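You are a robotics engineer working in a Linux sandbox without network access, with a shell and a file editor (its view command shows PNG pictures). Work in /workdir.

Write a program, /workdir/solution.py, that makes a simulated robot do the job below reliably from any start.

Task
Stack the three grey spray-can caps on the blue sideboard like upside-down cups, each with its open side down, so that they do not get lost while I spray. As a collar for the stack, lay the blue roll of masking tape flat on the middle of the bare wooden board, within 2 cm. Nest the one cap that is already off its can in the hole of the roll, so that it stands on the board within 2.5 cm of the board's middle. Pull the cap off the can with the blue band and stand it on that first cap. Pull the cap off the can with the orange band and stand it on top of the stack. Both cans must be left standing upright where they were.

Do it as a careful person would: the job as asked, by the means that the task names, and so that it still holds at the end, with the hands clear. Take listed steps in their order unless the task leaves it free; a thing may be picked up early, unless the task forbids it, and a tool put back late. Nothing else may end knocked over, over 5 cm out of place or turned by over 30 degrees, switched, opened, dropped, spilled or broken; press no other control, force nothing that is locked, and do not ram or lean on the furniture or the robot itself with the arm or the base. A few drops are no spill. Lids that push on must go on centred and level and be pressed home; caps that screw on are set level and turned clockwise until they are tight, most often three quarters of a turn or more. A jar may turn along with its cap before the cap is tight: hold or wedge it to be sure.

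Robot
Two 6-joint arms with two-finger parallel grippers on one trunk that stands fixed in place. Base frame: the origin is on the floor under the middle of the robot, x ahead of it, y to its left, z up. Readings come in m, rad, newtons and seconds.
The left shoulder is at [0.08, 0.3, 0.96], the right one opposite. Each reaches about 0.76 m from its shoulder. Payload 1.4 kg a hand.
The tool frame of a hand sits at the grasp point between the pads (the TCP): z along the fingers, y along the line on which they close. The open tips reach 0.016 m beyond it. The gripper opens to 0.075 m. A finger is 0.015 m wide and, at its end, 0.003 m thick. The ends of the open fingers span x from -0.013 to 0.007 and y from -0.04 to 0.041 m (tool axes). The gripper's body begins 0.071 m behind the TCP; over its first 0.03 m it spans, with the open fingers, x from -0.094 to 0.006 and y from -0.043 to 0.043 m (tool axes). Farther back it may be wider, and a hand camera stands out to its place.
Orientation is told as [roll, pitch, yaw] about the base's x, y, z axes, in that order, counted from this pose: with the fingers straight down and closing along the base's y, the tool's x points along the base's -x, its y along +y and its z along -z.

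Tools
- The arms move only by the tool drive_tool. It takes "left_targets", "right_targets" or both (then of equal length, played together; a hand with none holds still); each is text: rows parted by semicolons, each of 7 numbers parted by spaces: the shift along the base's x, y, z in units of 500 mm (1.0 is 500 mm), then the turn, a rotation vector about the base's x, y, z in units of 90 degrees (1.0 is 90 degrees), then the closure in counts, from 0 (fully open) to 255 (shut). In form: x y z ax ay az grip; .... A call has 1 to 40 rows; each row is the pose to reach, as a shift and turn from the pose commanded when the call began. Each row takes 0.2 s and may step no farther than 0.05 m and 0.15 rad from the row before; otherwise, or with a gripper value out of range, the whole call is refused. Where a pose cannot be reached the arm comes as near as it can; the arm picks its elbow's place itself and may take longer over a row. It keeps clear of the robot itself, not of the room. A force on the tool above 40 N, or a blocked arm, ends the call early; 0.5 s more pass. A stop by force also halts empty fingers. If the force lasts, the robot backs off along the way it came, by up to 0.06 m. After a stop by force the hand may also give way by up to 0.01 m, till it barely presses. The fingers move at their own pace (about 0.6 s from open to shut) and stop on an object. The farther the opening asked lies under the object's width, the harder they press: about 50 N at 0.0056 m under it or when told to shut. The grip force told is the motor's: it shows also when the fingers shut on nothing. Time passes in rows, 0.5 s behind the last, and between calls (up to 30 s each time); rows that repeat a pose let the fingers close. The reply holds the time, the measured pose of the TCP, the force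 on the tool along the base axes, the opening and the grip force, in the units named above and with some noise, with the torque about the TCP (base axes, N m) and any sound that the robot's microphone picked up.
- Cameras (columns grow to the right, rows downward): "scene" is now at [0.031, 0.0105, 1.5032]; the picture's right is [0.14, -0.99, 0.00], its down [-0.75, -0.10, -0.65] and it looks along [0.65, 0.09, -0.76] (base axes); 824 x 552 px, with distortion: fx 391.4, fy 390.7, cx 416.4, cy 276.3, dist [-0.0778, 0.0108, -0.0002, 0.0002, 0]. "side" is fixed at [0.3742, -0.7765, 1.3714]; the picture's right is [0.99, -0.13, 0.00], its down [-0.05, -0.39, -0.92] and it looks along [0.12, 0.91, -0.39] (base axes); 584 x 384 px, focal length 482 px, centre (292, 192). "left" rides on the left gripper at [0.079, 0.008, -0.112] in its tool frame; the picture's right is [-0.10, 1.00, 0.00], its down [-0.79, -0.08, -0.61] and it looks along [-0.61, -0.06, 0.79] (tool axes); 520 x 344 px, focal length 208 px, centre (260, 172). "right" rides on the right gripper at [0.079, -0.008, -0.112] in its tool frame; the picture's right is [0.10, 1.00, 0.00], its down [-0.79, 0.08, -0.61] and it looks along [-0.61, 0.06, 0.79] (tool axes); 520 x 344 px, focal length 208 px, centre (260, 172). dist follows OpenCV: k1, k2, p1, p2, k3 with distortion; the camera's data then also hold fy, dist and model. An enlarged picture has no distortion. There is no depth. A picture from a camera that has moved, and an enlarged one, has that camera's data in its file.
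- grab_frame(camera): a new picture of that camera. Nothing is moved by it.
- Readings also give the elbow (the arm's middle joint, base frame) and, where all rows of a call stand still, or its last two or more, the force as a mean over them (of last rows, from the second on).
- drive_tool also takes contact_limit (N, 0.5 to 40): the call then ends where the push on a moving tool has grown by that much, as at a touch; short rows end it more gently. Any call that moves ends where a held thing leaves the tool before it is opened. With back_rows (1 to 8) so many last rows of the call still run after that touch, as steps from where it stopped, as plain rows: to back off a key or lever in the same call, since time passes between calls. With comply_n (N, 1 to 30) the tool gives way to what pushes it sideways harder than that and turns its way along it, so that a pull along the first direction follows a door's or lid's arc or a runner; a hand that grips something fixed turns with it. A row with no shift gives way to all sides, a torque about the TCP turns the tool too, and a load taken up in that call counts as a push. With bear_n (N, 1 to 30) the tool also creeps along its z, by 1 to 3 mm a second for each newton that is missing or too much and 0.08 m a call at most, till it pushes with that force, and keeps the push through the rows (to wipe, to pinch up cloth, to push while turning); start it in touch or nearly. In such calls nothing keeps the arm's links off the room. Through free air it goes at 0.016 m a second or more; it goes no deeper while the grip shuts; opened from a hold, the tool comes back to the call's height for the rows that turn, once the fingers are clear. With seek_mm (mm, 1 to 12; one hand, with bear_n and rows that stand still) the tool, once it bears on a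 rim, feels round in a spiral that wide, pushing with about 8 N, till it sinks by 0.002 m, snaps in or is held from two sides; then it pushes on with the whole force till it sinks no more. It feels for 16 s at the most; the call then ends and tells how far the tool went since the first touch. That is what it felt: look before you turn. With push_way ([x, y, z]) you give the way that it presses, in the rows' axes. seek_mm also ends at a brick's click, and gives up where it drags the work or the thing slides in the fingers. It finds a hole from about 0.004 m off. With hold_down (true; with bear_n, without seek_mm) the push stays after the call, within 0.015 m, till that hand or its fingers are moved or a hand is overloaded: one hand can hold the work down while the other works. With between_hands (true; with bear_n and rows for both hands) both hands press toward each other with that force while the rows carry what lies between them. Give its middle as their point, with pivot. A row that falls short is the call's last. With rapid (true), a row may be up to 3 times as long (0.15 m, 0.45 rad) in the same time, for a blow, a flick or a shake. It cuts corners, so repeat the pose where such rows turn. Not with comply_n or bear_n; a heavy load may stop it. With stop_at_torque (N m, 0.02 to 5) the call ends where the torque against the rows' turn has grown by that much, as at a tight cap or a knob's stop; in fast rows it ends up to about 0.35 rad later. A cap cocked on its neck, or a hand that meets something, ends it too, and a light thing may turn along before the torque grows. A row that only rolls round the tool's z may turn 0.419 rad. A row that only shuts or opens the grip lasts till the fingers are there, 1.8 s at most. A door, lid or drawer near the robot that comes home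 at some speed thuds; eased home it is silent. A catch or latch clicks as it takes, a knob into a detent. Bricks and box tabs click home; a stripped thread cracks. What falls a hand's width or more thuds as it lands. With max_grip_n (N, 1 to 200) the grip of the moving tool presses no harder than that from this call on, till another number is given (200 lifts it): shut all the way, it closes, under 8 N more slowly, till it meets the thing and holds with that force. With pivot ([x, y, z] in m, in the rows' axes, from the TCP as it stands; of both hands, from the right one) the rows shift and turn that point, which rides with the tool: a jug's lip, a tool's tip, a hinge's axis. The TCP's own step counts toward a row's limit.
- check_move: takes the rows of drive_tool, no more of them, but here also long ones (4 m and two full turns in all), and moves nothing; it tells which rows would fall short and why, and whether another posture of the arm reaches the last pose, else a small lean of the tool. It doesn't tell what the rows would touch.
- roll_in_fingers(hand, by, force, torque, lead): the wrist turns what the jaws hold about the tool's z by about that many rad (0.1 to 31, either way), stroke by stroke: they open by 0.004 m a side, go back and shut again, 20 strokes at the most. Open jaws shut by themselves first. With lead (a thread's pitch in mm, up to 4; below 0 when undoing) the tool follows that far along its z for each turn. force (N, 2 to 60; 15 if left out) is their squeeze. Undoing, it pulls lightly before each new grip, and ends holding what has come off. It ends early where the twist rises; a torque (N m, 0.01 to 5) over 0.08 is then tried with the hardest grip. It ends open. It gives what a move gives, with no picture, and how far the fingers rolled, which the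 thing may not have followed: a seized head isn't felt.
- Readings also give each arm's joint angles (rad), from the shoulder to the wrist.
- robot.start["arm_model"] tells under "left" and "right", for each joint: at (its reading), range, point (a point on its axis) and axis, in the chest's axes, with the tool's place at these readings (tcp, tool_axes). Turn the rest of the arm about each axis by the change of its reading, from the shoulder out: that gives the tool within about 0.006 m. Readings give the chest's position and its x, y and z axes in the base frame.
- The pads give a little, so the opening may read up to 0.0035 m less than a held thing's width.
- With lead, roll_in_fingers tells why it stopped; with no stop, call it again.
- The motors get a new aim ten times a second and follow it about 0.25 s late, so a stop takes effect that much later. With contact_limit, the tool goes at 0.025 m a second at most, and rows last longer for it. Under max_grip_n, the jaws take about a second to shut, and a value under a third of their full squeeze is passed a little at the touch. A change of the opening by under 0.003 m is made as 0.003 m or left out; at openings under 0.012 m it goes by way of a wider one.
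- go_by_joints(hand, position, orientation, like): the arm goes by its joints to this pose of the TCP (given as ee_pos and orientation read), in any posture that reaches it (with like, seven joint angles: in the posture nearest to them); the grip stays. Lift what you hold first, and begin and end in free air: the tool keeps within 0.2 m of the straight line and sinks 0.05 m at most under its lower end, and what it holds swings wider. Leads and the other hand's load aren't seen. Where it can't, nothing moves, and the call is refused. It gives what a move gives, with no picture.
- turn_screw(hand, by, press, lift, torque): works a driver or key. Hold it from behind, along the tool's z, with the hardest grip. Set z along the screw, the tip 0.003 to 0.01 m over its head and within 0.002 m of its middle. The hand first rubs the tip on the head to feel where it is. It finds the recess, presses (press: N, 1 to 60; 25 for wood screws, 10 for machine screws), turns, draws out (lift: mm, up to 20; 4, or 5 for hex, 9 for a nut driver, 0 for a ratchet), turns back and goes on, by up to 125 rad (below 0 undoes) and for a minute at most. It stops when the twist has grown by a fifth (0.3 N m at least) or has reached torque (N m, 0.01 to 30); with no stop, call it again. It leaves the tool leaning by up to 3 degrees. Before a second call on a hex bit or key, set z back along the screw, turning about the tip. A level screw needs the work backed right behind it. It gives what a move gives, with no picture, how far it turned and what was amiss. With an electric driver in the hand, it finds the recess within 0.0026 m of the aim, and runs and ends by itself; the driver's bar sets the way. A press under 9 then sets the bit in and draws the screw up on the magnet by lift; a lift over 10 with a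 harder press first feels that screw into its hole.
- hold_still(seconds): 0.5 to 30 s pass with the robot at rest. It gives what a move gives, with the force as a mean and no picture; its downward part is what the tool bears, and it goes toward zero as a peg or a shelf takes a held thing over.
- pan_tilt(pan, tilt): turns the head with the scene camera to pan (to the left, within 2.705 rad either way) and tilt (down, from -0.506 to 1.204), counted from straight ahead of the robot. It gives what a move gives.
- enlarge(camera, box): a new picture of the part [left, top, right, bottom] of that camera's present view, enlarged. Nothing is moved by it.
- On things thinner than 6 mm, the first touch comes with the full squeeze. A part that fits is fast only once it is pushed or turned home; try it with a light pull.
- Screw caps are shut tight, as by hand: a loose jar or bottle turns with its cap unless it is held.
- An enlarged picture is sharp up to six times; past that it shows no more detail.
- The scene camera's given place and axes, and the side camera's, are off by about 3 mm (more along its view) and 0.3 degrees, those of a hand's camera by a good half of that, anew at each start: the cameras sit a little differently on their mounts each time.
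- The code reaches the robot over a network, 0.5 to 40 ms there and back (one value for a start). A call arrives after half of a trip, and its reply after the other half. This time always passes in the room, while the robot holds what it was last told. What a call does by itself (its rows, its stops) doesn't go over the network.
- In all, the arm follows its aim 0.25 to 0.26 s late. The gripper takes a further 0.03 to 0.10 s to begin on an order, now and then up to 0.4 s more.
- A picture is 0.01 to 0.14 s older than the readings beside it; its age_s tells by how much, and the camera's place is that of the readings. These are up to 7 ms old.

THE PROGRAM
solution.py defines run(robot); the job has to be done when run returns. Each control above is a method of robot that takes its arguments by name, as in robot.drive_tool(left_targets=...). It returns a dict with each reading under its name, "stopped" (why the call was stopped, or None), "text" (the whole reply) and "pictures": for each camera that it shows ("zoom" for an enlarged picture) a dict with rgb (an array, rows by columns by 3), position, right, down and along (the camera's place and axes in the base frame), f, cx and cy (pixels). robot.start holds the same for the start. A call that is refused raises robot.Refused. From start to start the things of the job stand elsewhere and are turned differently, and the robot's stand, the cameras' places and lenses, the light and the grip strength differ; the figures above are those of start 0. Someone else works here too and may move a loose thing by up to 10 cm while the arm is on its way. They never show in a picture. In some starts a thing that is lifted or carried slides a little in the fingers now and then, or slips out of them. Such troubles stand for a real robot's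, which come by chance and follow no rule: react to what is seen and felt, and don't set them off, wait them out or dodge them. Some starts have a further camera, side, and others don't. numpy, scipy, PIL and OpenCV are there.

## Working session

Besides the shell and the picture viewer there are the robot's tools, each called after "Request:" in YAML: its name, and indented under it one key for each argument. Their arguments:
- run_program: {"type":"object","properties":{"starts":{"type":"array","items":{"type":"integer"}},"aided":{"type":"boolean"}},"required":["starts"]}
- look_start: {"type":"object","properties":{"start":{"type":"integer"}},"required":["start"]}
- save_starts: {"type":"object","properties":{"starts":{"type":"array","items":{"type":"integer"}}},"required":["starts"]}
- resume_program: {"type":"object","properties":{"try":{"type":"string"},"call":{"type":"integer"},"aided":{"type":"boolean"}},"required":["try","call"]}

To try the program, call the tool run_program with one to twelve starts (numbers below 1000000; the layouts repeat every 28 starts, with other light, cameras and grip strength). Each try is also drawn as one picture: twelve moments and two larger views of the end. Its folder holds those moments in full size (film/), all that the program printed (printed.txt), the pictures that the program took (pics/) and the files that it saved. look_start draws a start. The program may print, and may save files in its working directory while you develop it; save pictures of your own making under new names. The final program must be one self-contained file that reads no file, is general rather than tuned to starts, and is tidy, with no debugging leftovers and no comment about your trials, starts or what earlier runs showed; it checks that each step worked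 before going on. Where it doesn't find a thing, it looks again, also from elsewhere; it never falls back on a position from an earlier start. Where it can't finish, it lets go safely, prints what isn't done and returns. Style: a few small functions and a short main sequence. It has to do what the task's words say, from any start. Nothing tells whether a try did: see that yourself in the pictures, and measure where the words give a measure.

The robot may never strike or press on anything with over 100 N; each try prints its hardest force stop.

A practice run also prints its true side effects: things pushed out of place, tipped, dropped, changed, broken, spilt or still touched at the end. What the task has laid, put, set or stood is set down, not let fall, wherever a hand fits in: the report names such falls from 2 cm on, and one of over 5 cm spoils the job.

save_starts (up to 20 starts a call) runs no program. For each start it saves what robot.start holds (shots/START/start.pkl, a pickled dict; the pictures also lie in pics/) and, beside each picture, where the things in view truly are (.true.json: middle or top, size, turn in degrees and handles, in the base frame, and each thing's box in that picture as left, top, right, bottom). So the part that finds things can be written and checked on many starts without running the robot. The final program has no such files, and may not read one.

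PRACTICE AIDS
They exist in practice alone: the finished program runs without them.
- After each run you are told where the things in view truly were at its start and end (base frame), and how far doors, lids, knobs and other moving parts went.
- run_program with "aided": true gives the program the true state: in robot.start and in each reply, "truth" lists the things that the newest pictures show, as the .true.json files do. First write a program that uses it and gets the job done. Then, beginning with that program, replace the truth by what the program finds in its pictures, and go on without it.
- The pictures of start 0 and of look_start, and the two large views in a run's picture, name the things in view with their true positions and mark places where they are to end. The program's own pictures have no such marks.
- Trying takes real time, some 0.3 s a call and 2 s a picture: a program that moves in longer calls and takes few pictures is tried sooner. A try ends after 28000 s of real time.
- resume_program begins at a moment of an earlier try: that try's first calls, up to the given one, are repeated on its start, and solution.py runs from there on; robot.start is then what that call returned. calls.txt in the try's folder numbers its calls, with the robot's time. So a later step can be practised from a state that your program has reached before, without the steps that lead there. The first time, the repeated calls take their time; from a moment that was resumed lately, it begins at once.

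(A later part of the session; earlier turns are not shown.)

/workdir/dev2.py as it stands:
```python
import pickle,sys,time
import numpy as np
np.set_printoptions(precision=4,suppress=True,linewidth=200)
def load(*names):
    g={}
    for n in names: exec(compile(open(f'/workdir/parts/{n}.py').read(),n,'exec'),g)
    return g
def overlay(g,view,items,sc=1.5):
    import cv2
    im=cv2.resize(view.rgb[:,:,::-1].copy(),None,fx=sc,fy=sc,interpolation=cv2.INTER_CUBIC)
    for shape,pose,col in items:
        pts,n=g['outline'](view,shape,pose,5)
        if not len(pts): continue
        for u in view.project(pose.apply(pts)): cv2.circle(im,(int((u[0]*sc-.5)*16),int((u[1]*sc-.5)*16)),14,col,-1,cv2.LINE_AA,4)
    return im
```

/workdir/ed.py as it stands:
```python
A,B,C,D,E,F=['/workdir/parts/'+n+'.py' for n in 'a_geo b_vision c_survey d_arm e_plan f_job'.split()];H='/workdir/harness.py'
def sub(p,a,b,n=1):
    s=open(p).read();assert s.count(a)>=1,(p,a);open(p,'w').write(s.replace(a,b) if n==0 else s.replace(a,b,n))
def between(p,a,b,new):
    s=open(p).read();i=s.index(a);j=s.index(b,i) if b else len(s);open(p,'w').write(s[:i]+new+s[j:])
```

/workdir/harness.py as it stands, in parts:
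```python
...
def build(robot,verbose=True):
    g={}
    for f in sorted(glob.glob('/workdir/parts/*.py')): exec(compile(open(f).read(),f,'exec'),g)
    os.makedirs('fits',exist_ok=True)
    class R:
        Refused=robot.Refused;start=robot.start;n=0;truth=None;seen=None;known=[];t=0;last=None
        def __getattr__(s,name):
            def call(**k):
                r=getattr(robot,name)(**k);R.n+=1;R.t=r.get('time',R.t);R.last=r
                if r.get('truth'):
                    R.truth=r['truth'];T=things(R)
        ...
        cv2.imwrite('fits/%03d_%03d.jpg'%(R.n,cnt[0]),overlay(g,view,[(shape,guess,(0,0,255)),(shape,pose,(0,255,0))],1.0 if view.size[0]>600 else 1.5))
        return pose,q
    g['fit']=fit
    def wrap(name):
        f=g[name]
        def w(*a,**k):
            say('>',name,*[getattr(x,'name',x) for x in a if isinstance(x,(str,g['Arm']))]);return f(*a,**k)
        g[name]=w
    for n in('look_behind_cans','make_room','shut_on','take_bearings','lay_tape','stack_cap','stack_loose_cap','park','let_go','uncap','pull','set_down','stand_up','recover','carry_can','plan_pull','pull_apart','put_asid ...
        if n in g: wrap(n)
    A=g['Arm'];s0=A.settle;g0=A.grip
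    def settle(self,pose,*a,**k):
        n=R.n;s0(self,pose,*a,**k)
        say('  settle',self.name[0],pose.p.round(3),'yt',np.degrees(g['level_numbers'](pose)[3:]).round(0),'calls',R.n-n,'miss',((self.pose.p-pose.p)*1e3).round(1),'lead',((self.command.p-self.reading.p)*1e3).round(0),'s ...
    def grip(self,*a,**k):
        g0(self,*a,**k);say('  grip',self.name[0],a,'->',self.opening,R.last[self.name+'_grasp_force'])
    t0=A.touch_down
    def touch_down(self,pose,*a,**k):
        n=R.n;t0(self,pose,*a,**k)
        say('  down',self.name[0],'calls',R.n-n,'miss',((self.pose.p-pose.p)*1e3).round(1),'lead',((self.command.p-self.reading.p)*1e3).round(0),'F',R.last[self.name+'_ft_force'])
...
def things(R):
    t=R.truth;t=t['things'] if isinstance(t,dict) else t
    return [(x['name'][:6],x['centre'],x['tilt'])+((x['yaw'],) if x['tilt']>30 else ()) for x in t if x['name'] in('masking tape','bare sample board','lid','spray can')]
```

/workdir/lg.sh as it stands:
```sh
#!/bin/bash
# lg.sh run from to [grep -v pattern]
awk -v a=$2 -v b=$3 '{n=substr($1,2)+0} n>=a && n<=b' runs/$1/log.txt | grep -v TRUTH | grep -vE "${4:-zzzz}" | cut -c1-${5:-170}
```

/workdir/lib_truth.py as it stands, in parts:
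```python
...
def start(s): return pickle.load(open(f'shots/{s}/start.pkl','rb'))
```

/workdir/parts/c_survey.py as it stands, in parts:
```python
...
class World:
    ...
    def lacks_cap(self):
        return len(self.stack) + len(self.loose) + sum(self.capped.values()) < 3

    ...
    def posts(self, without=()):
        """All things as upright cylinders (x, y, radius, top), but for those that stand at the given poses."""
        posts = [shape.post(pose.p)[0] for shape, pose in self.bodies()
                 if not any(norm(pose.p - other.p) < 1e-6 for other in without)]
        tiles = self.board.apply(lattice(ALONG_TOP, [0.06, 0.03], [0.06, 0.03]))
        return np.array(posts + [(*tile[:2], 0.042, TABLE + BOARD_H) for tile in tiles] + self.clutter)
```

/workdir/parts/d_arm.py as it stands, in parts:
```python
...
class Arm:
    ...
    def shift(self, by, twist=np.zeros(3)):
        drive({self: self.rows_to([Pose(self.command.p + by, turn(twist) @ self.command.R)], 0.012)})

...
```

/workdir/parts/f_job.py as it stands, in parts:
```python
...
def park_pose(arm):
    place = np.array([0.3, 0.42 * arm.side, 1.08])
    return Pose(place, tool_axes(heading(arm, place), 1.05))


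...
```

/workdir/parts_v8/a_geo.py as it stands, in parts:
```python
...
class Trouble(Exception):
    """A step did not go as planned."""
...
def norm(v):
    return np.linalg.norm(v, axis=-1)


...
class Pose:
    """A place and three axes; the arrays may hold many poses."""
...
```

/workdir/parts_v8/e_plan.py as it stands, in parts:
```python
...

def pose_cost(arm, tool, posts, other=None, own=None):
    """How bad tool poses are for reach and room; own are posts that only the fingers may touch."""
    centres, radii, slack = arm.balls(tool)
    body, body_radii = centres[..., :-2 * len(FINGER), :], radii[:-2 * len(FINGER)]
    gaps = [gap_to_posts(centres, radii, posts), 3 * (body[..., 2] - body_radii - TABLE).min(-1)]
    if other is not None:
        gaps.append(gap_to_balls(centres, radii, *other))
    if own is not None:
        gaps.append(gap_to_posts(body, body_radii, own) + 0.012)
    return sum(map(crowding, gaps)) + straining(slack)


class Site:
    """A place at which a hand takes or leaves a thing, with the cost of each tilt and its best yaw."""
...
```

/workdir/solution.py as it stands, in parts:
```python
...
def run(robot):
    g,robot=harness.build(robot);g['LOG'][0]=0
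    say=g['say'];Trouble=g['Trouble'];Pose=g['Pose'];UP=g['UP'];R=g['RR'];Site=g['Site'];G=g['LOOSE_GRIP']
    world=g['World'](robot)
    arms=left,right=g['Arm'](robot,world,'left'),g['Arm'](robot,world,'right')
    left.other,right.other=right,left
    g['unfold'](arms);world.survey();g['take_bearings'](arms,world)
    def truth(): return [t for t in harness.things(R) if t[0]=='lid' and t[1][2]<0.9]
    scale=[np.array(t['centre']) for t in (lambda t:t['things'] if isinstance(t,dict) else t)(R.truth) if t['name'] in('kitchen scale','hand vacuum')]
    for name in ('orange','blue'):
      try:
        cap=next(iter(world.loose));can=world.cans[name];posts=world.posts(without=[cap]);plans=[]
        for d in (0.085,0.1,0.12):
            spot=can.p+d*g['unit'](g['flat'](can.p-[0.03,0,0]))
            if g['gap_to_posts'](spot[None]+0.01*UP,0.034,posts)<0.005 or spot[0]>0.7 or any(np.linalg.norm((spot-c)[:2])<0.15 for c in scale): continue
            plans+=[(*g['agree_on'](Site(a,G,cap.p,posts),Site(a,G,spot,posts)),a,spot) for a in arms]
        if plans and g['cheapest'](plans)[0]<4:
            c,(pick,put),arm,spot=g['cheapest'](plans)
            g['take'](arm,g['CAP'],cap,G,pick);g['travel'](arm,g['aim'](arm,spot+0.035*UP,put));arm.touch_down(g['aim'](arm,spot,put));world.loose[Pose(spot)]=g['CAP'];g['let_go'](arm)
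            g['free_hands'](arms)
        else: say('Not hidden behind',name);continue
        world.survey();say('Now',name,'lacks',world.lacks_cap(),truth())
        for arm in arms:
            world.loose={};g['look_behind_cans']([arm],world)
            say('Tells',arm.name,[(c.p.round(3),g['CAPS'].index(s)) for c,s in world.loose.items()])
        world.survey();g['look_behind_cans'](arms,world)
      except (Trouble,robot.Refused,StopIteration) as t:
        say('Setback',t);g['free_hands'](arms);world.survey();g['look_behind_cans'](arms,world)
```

Request:
run_program:
  starts: [3,8,9,10,14,19]
  aided: true

```text
start 3: the program ran to its end; ended at 300 s after 133 calls; force stops 0; side effects: none; picture: runs/062_start3/film.png
truly, at the start (base frame, m): masking tape middle [0.446, 0.001, 0.812], turned -87.0 degrees; bare sample board middle [0.645, 0.033, 0.809], turned 106.0 degrees; lid middle [0.46, -0.126, 0.826], turned 90.0 degrees; spray can middle [0.449, 0.131, 0.889], turned 142.0 degrees; lid middle [0.449, 0.131, 0.973], turned 142.0 degrees; spray can middle [0.511, -0.205, 0.889], turned 91.0 degrees; lid middle [0.511, -0.205, 0.973], turned 91.0 degrees; dial middle [0.47, 0.354, 0.848], turned to 0.0 degrees (shut 0.0, open 355.0); kitchen timer middle [0.47, 0.354, 0.817], turned 90.0 degrees; hand vacuum power button middle [0.556, -0.442, 0.952], slid to -0.0 (shut 0.0, open 0.002); hand vacuum middle [0.57, -0.521, 0.876], turned 100.0 degrees; kitchen scale middle [0.66, 0.304, 0.809], turned 90.0 degrees; top sideboard drawer middle [0.524, -0.15, 0.63], slid to 0.0 (shut 0.0, open 0.308); kitchen scale tare button middle [0.746, 0.359, 0.819], slid to -0.0 (shut 0.0, open 0.002)
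truly, at the end (base frame, m): masking tape middle [0.446, 0.001, 0.812], turned -87.0 degrees; bare sample board middle [0.645, 0.033, 0.809], turned 106.0 degrees; lid middle [0.557, 0.174, 0.826], turned 87.0 degrees; spray can middle [0.449, 0.131, 0.889], turned 142.0 degrees; lid middle [0.449, 0.131, 0.973], turned 142.0 degrees; spray can middle [0.511, -0.205, 0.889], turned 91.0 degrees; lid middle [0.511, -0.205, 0.973], turned 91.0 degrees; hand vacuum power button middle [0.556, -0.442, 0.952], slid to -0.0 (shut 0.0, open 0.002); dial middle [0.47, 0.354, 0.848], turned to 0.0 degrees (shut 0.0, open 355.0); kitchen timer middle [0.47, 0.354, 0.817], turned 90.0 degrees; hand vacuum middle [0.57, -0.521, 0.876], turned 100.0 degrees
truly, parts that move: dial turns from 0 (shut) to 355 (open) degrees: 0 at the start, 0 to 0 on the way, 0 at the end; hand vacuum power button slides from 0 (shut) to 2 (open) mm: -0 at the start, -0 to -0 on the way, -0 at the end; top sideboard drawer slides from 0 (shut) to 308 (open) mm: 0 at the start, 0 to 0 on the way, 0 at the end; kitchen scale tare button slides from 0 (shut) to 2 (open) mm: -0 at the start, -0 to -0 on the way, -0 at the end; middle sideboard drawer slides from 0 (shut) to 308 (open) mm: 0 at the start, 0 to 0 on the way, 0 at the end
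#35 Not hidden behind orange
#94 Now blue lacks True [('lid', [0.557, 0.174, 0.826], 0)]
#103 Tells left []
#109 Tells right [(array([0.548, 0.169, 0.8  ]), 0)]

start 8: the program ran to its end; ended at 275 s after 127 calls; force stops 0; side effects: none; picture: runs/062_start8/film.png
truly, at the start (base frame, m): masking tape middle [0.446, 0.061, 0.812], turned 180.0 degrees; bare sample board middle [0.683, 0.104, 0.809], turned 57.0 degrees; lid middle [0.46, -0.097, 0.826], turned 90.0 degrees; spray can middle [0.411, 0.205, 0.889], turned 178.0 degrees; lid middle [0.411, 0.205, 0.973], turned 178.0 degrees; spray can middle [0.483, -0.228, 0.889], turned 30.0 degrees; lid middle [0.483, -0.228, 0.973], turned 30.0 degrees; dial middle [0.47, 0.383, 0.848], turned to 0.0 degrees (shut 0.0, open 355.0); kitchen timer middle [0.47, 0.383, 0.817], turned 90.0 degrees; kitchen scale middle [0.66, 0.333, 0.809], turned 90.0 degrees; kitchen scale tare button middle [0.746, 0.388, 0.819], slid to -0.0 (shut 0.0, open 0.002); hand vacuum middle [0.57, -0.521, 0.876], turned 100.0 degrees; top sideboard drawer middle [0.524, -0.15, 0.63], slid to 0.0 (shut 0.0, open 0.308)
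truly, at the end (base frame, m): masking tape middle [0.446, 0.061, 0.812], turned 180.0 degrees; bare sample board middle [0.683, 0.104, 0.809], turned 57.0 degrees; lid middle [0.518, 0.26, 0.826], turned 89.0 degrees; spray can middle [0.411, 0.205, 0.889], turned 178.0 degrees; lid middle [0.411, 0.205, 0.973], turned 178.0 degrees; spray can middle [0.483, -0.228, 0.889], turned 30.0 degrees; lid middle [0.483, -0.228, 0.973], turned 30.0 degrees; hand vacuum power button middle [0.556, -0.442, 0.952], slid to -0.0 (shut 0.0, open 0.002); dial middle [0.47, 0.383, 0.848], turned to 0.0 degrees (shut 0.0, open 355.0); kitchen timer middle [0.47, 0.383, 0.817], turned 90.0 degrees; hand vacuum middle [0.57, -0.521, 0.876], turned 100.0 degrees
truly, parts that move: dial turns from 0 (shut) to 355 (open) degrees: 0 at the start, 0 to 0 on the way, 0 at the end; kitchen scale tare button slides from 0 (shut) to 2 (open) mm: -0 at the start, -0 to -0 on the way, -0 at the end; top sideboard drawer slides from 0 (shut) to 308 (open) mm: 0 at the start, 0 to 0 on the way, 0 at the end; hand vacuum power button slides from 0 (shut) to 2 (open) mm: -0 at the start, -0 to -0 on the way, -0 at the end; left sideboard door turns from 0 (shut) to 108 (open) degrees: 0 at the start, 0 to 0 on the way, 0 at the end
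#33 Not hidden behind orange
#96 Now blue lacks True [('lid', [0.518, 0.26, 0.826], 0)]
#102 Tells left [(array([0.509, 0.274, 0.8  ]), 0)]
#110 Tells right [(array([0.513, 0.22 , 0.8  ]), 0)]

start 9: the program ran to its end; ended at 352 s after 148 calls; force stops 0; side effects: none; picture: runs/062_start9/film.png
truly, at the start (base frame, m): masking tape middle [0.445, 0.066, 0.812], turned 94.0 degrees; bare sample board middle [0.628, -0.057, 0.809], turned -16.0 degrees; lid middle [0.46, -0.085, 0.826], turned 90.0 degrees; spray can middle [0.533, 0.206, 0.889], turned -160.0 degrees; lid middle [0.533, 0.206, 0.973], turned -160.0 degrees; spray can middle [0.449, -0.229, 0.889], turned 121.0 degrees; lid middle [0.449, -0.229, 0.973], turned 121.0 degrees; dial middle [0.47, 0.395, 0.848], turned to 0.0 degrees (shut 0.0, open 355.0); kitchen timer middle [0.47, 0.395, 0.817], turned 90.0 degrees; kitchen scale middle [0.66, 0.345, 0.809], turned 90.0 degrees; hand vacuum power button middle [0.556, -0.442, 0.952], slid to -0.0 (shut 0.0, open 0.002); hand vacuum middle [0.57, -0.521, 0.876], turned 100.0 degrees; top sideboard drawer middle [0.524, -0.15, 0.63], slid to 0.0 (shut 0.0, open 0.308)
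truly, at the end (base frame, m): masking tape middle [0.445, 0.066, 0.812], turned 94.0 degrees; bare sample board middle [0.628, -0.057, 0.809], turned -16.0 degrees; lid middle [0.65, 0.242, 0.838], turned 80.0 degrees; spray can middle [0.533, 0.206, 0.889], turned -160.0 degrees; lid middle [0.533, 0.206, 0.973], turned -160.0 degrees; spray can middle [0.449, -0.229, 0.889], turned 121.0 degrees; lid middle [0.449, -0.229, 0.973], turned 121.0 degrees; dial middle [0.47, 0.395, 0.848], turned to 0.0 degrees (shut 0.0, open 355.0); hand vacuum power button middle [0.556, -0.442, 0.952], slid to -0.0 (shut 0.0, open 0.002); kitchen timer middle [0.47, 0.395, 0.817], turned 90.0 degrees; hand vacuum middle [0.57, -0.521, 0.876], turned 100.0 degrees
truly, parts that move: dial turns from 0 (shut) to 355 (open) degrees: 0 at the start, 0 to 0 on the way, 0 at the end; hand vacuum power button slides from 0 (shut) to 2 (open) mm: -0 at the start, -0 to -0 on the way, -0 at the end; top sideboard drawer slides from 0 (shut) to 308 (open) mm: 0 at the start, 0 to 0 on the way, 0 at the end; kitchen scale tare button slides from 0 (shut) to 2 (open) mm: -0 at the start, -0 to -0 on the way, -0 at the end
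#37 Not hidden behind orange
#103 Now blue lacks True [('lid', [0.65, 0.242, 0.838], 26)]
#112 Tells left []
#121 Tells right []

start 10: the program ran to its end; ended at 291 s after 131 calls; force stops 0; side effects: none; picture: runs/062_start10/film.png
truly, at the start (base frame, m): masking tape middle [0.475, 0.014, 0.812], turned -90.0 degrees; bare sample board middle [0.699, -0.035, 0.809], turned 73.0 degrees; lid middle [0.46, -0.093, 0.826], turned 90.0 degrees; spray can middle [0.417, 0.182, 0.889], turned 137.0 degrees; lid middle [0.417, 0.182, 0.973], turned 137.0 degrees; spray can middle [0.412, -0.185, 0.889], turned 65.0 degrees; lid middle [0.412, -0.185, 0.973], turned 65.0 degrees; dial middle [0.47, 0.387, 0.848], turned to 0.0 degrees (shut 0.0, open 355.0); kitchen timer middle [0.47, 0.387, 0.817], turned 90.0 degrees; kitchen scale middle [0.66, 0.337, 0.809], turned 90.0 degrees; top sideboard drawer middle [0.524, -0.25, 0.63], slid to 0.0 (shut 0.0, open 0.308); hand vacuum middle [0.57, -0.621, 0.876], turned 100.0 degrees; kitchen scale tare button middle [0.746, 0.392, 0.819], slid to -0.0 (shut 0.0, open 0.002)
truly, at the end (base frame, m): masking tape middle [0.475, 0.014, 0.812], turned -90.0 degrees; bare sample board middle [0.699, -0.035, 0.809], turned 73.0 degrees; lid middle [0.519, -0.239, 0.826], turned -175.0 degrees; spray can middle [0.417, 0.182, 0.889], turned 137.0 degrees; lid middle [0.417, 0.182, 0.973], turned 137.0 degrees; spray can middle [0.412, -0.185, 0.889], turned 65.0 degrees; lid middle [0.412, -0.185, 0.973], turned 65.0 degrees; dial middle [0.47, 0.387, 0.848], turned to 0.0 degrees (shut 0.0, open 355.0); hand vacuum power button middle [0.556, -0.542, 0.952], slid to -0.0 (shut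 0.0, open 0.002); kitchen timer middle [0.47, 0.387, 0.817], turned 90.0 degrees; hand vacuum middle [0.57, -0.621, 0.876], turned 100.0 degrees
truly, parts that move: dial turns from 0 (shut) to 355 (open) degrees: 0 at the start, 0 to 0 on the way, 0 at the end; top sideboard drawer slides from 0 (shut) to 308 (open) mm: 0 at the start, 0 to 0 on the way, 0 at the end; kitchen scale tare button slides from 0 (shut) to 2 (open) mm: -0 at the start, -0 to -0 on the way, -0 at the end; hand vacuum power button slides from 0 (shut) to 2 (open) mm: -0 at the start, -0 to -0 on the way, -0 at the end; middle sideboard drawer slides from 0 (shut) to 308 (open) mm: 0 at the start, 0 to 0 on the way, 0 at the end
#102 Now orange lacks True [('lid', [0.519, -0.239, 0.826], 0)]
#108 Tells left [(array([ 0.511, -0.227,  0.8  ]), 0)]
#114 Tells right [(array([ 0.518, -0.244,  0.8  ]), 0)]
#131 Not hidden behind blue

start 14: the program ran to its end; ended at 81 s after 37 calls; force stops 0; side effects: none; picture: runs/062_start14/film.png
truly, at the start (base frame, m): masking tape middle [0.45, 0.189, 0.812], turned -93.0 degrees; bare sample board middle [0.646, 0.048, 0.809], turned -88.0 degrees; lid middle [0.46, 0.046, 0.826], turned 90.0 degrees; spray can middle [0.511, 0.325, 0.889], turned -45.0 degrees; lid middle [0.511, 0.325, 0.973], turned -45.0 degrees; spray can middle [0.498, -0.071, 0.889], turned 170.0 degrees; lid middle [0.498, -0.071, 0.973], turned 170.0 degrees; hand vacuum power button middle [0.556, -0.392, 0.952], slid to -0.0 (shut 0.0, open 0.002); hand vacuum middle [0.57, -0.471, 0.876], turned 100.0 degrees; dial middle [0.47, 0.526, 0.848], turned to 0.0 degrees (shut 0.0, open 355.0); kitchen timer middle [0.47, 0.526, 0.817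], turned 90.0 degrees; top sideboard drawer middle [0.524, -0.1, 0.63], slid to 0.0 (shut 0.0, open 0.308); kitchen scale middle [0.66, 0.476, 0.809], turned 90.0 degrees
truly, at the end (base frame, m): masking tape middle [0.45, 0.189, 0.812], turned -93.0 degrees; bare sample board middle [0.646, 0.048, 0.809], turned -88.0 degrees; lid middle [0.46, 0.046, 0.826], turned 90.0 degrees; spray can middle [0.511, 0.325, 0.889], turned -45.0 degrees; lid middle [0.511, 0.325, 0.973], turned -45.0 degrees; spray can middle [0.498, -0.071, 0.889], turned 170.0 degrees; lid middle [0.498, -0.071, 0.973], turned 170.0 degrees; hand vacuum power button middle [0.556, -0.392, 0.952], slid to -0.0 (shut 0.0, open 0.002); dial middle [0.47, 0.526, 0.848], turned to 0.0 degrees (shut 0.0, open 355.0); kitchen timer middle [0.47, 0.526, 0.817], turned 90.0 degrees; hand vacuum middle [0.57, -0.471, 0.876], turned 100.0 degrees; kitchen scale middle [0.66, 0.476, 0.809], turned 90.0 degrees
truly, parts that move: hand vacuum power button slides from 0 (shut) to 2 (open) mm: -0 at the start, -0 to -0 on the way, -0 at the end; dial turns from 0 (shut) to 355 (open) degrees: 0 at the start, 0 to 0 on the way, 0 at the end; top sideboard drawer slides from 0 (shut) to 308 (open) mm: 0 at the start, 0 to 0 on the way, 0 at the end
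#37 Not hidden behind orange
#37 Not hidden behind blue

start 19: the program ran to its end; ended at 81 s after 37 calls; force stops 0; side effects: none; picture: runs/062_start19/film.png
truly, at the start (base frame, m): masking tape middle [0.449, 0.122, 0.812], turned 170.0 degrees; bare sample board middle [0.675, 0.045, 0.809], turned -3.0 degrees; lid middle [0.46, -0.024, 0.826], turned 90.0 degrees; spray can middle [0.625, 0.198, 0.889], turned 167.0 degrees; lid middle [0.625, 0.198, 0.973], turned 167.0 degrees; spray can middle [0.41, -0.174, 0.889], turned 162.0 degrees; lid middle [0.41, -0.174, 0.973], turned 162.0 degrees; dial middle [0.47, 0.456, 0.848], turned to 0.0 degrees (shut 0.0, open 355.0); hand vacuum power button middle [0.556, -0.342, 0.952], slid to -0.0 (shut 0.0, open 0.002); kitchen timer middle [0.47, 0.456, 0.817], turned 90.0 degrees; hand vacuum middle [0.57, -0.421, 0.876], turned 100.0 degrees; kitchen scale middle [0.66, 0.406, 0.809], turned 90.0 degrees; top sideboard drawer middle [0.524, -0.05, 0.63], slid to 0.0 (shut 0.0, open 0.308)
truly, at the end (base frame, m): masking tape middle [0.449, 0.122, 0.812], turned 170.0 degrees; bare sample board middle [0.675, 0.045, 0.809], turned -3.0 degrees; lid middle [0.46, -0.024, 0.826], turned 90.0 degrees; spray can middle [0.625, 0.198, 0.889], turned 167.0 degrees; lid middle [0.625, 0.198, 0.973], turned 167.0 degrees; spray can middle [0.41, -0.174, 0.889], turned 162.0 degrees; lid middle [0.41, -0.174, 0.973], turned 162.0 degrees; hand vacuum power button middle [0.556, -0.342, 0.952], slid to -0.0 (shut 0.0, open 0.002); dial middle [0.47, 0.456, 0.848], turned to 0.0 degrees (shut 0.0, open 355.0); kitchen timer middle [0.47, 0.456, 0.817], turned 90.0 degrees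; hand vacuum middle [0.57, -0.421, 0.876], turned 100.0 degrees; kitchen scale middle [0.66, 0.406, 0.809], turned 90.0 degrees
truly, parts that move: dial turns from 0 (shut) to 355 (open) degrees: 0 at the start, 0 to 0 on the way, 0 at the end; hand vacuum power button slides from 0 (shut) to 2 (open) mm: -0 at the start, -0 to -0 on the way, -0 at the end; top sideboard drawer slides from 0 (shut) to 308 (open) mm: 0 at the start, 0 to 0 on the way, 0 at the end; kitchen scale tare button slides from 0 (shut) to 2 (open) mm: -0 at the start, -0 to -0 on the way, -0 at the end
#37 Not hidden behind orange
#37 Not hidden behind blue
```

```bash
cd /workdir; ./lg.sh 062_start3 94 103 'TIP3' 160; python3 - <<'EOF'
from ed import *
sub(F,'''    for arm in arms:
        if world.lacks_cap():''','''    for arm in arms[::-1] if world.attempt % 2 else arms:
        if world.lacks_cap():''')
EOF
cat > stub_mess.py <<'EOF'
"""dev only: the job up to the second cap, after the test itself has hidden or tumbled a cap"""
import sys; sys.path.insert(0,'/workdir')
import harness, numpy as np, time, os
def run(robot):
    g,robot=harness.build(robot);g['LOG'][0]=0
    say=g['say'];Trouble=g['Trouble'];Pose=g['Pose'];UP=g['UP'];R=g['RR'];Site=g['Site'];G=g['LOOSE_GRIP'];CAPS=g['CAPS']
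    rng=np.random.default_rng(int(time.time()*1000)%2**31+os.getpid());todo=['hide']
    def truth(): return [t for t in harness.things(R) if t[0]=='lid' and t[1][2]<0.9]
    far=[np.array(t['centre']) for t in (lambda t:t['things'] if isinstance(t,dict) else t)(robot.start['truth']) if t['name'] in('kitchen scale','hand vacuum')]
    def hide(arms,world):
        cap=next(iter(world.loose));posts=world.posts(without=[cap]);plans=[]
        for can in world.cans.values():
          for d in (0.085,0.1,0.12):
            spot=can.p+d*g['unit'](g['flat'](can.p-[0.03,0,0]))
            if g['gap_to_posts'](spot[None]+0.01*UP,0.034,posts)<0.005 or spot[0]>0.62 or any(np.linalg.norm((spot-c)[:2])<0.15 for c in far): continue
            plans+=[(*g['agree_on'](Site(a,G,cap.p,posts),Site(a,G,spot,posts)),a,spot) for a in arms]
        if not plans or g['cheapest'](plans)[0]>4: return False
        c,(pick,put),arm,spot=g['cheapest'](plans)
        g['take'](arm,g['CAP'],cap,G,pick);g['travel'](arm,g['aim'](arm,spot+0.035*UP,put));arm.touch_down(g['aim'](arm,spot,put));world.loose[Pose(spot)]=g['CAP'];g['let_go'](arm)
        say('Now hidden',spot.round(3));return True
    def toss(arm):
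        world=arm.world;posts=world.posts()
        for _ in range(400):
            p=np.array([rng.uniform(.46,.56),rng.uniform(-.2,.2),0.8])
            if g['gap_to_posts'](p[None]+0.02*UP,0.04,posts)<0.02: continue
            tilt=np.radians(rng.uniform(-30,0));yaw=g['heading'](arm,p)+rng.uniform(-2,2)
            tool=Pose(p+UP*0.062,g['tool_axes'](yaw,tilt))
            if max(g['pose_cost'](arm,tool+h*UP,posts) for h in(0,0.09))<0.6: break
        else: return say('No toss')
        g['travel'](arm,tool,0.025);arm.held=arm.way=None;arm.grip(0.075);robot.hold_still(seconds=1.5);arm.shift(0.1*UP)
        say('Tossed',tool.p.round(3),np.degrees([yaw,tilt]).round());world.loose[Pose(p)]=CAPS[3]
        raise Trouble('tossed')
    s0=g['stack_loose_cap']
    def stack_loose_cap(arms,world):
        if todo and todo.pop() and hide(arms,world): return
        s0(arms,world)
    g['stack_loose_cap']=stack_loose_cap
    c0=g['stack_cap'];left=[2]
    def stack_cap(arm,put):
        if left[0]>0 and len(arm.world.stack)==2-left[0]:
            left[0]-=1;toss(arm)
        c0(arm,put)
    g['stack_cap']=stack_cap
    t0=g['tip_over']
    def tip_over(arms,world,cap):
        say('Tip',CAPS.index(world.loose[cap]),cap.p.round(3),round(float(np.degrees(np.arctan2(cap.R[1,0],cap.R[0,0])))));t0(arms,world,cap)
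    g['tip_over']=tip_over
    g['run'](robot)
EOF
cp stub_mess.py solution.py
```

```text
#94 132s   fit CAP scene [ 0.8163 -0.1085  0.8001] d [11.3  6.5  0.1] tilt 0.0 q 0.11
#94 132s LOST [] True
#94 132s Now blue lacks True [('lid', [0.557, 0.174, 0.826], 0)]
#94 132s > look_behind_cans
#94 132s   route l [0.36 0.4  1.06] [-34.  40.] n 14 cost 0.0 0.6 0.6 cpu 1.7
#97 174s   fit CAP hand [ 0.2965 -0.5465  0.8002] d [-3.5 -6.5  0.2] tilt 0.0 q 0.15
#98 174s   fit CAP hand [ 0.2694 -0.1642  0.8005] d [-20.6 -24.2   0.5] tilt 0.0 q 0.32
#99 174s   fit CAP hand [ 0.2932 -0.5001  0.8   ] d [-1.8 -0.1 -0. ] tilt 0.0 q 0.15
#100 174s   fit CAP hand [ 0.2898 -0.4582  0.7999] d [-0.2  1.8 -0.1] tilt 0.0 q 0.14
#100 174s > park left
#100 174s   route l [0.3  0.42 1.08] [27. 60.] n 14 cost 0.5 0.5 0.0 cpu 1.5
#103 205s Tells left []
#103 205s > look_behind_cans
#103 205s   route r [ 0.36 -0.4   1.06] [34. 40.] n 13 cost 0.0 0.3 0.3 cpu 1.6
```

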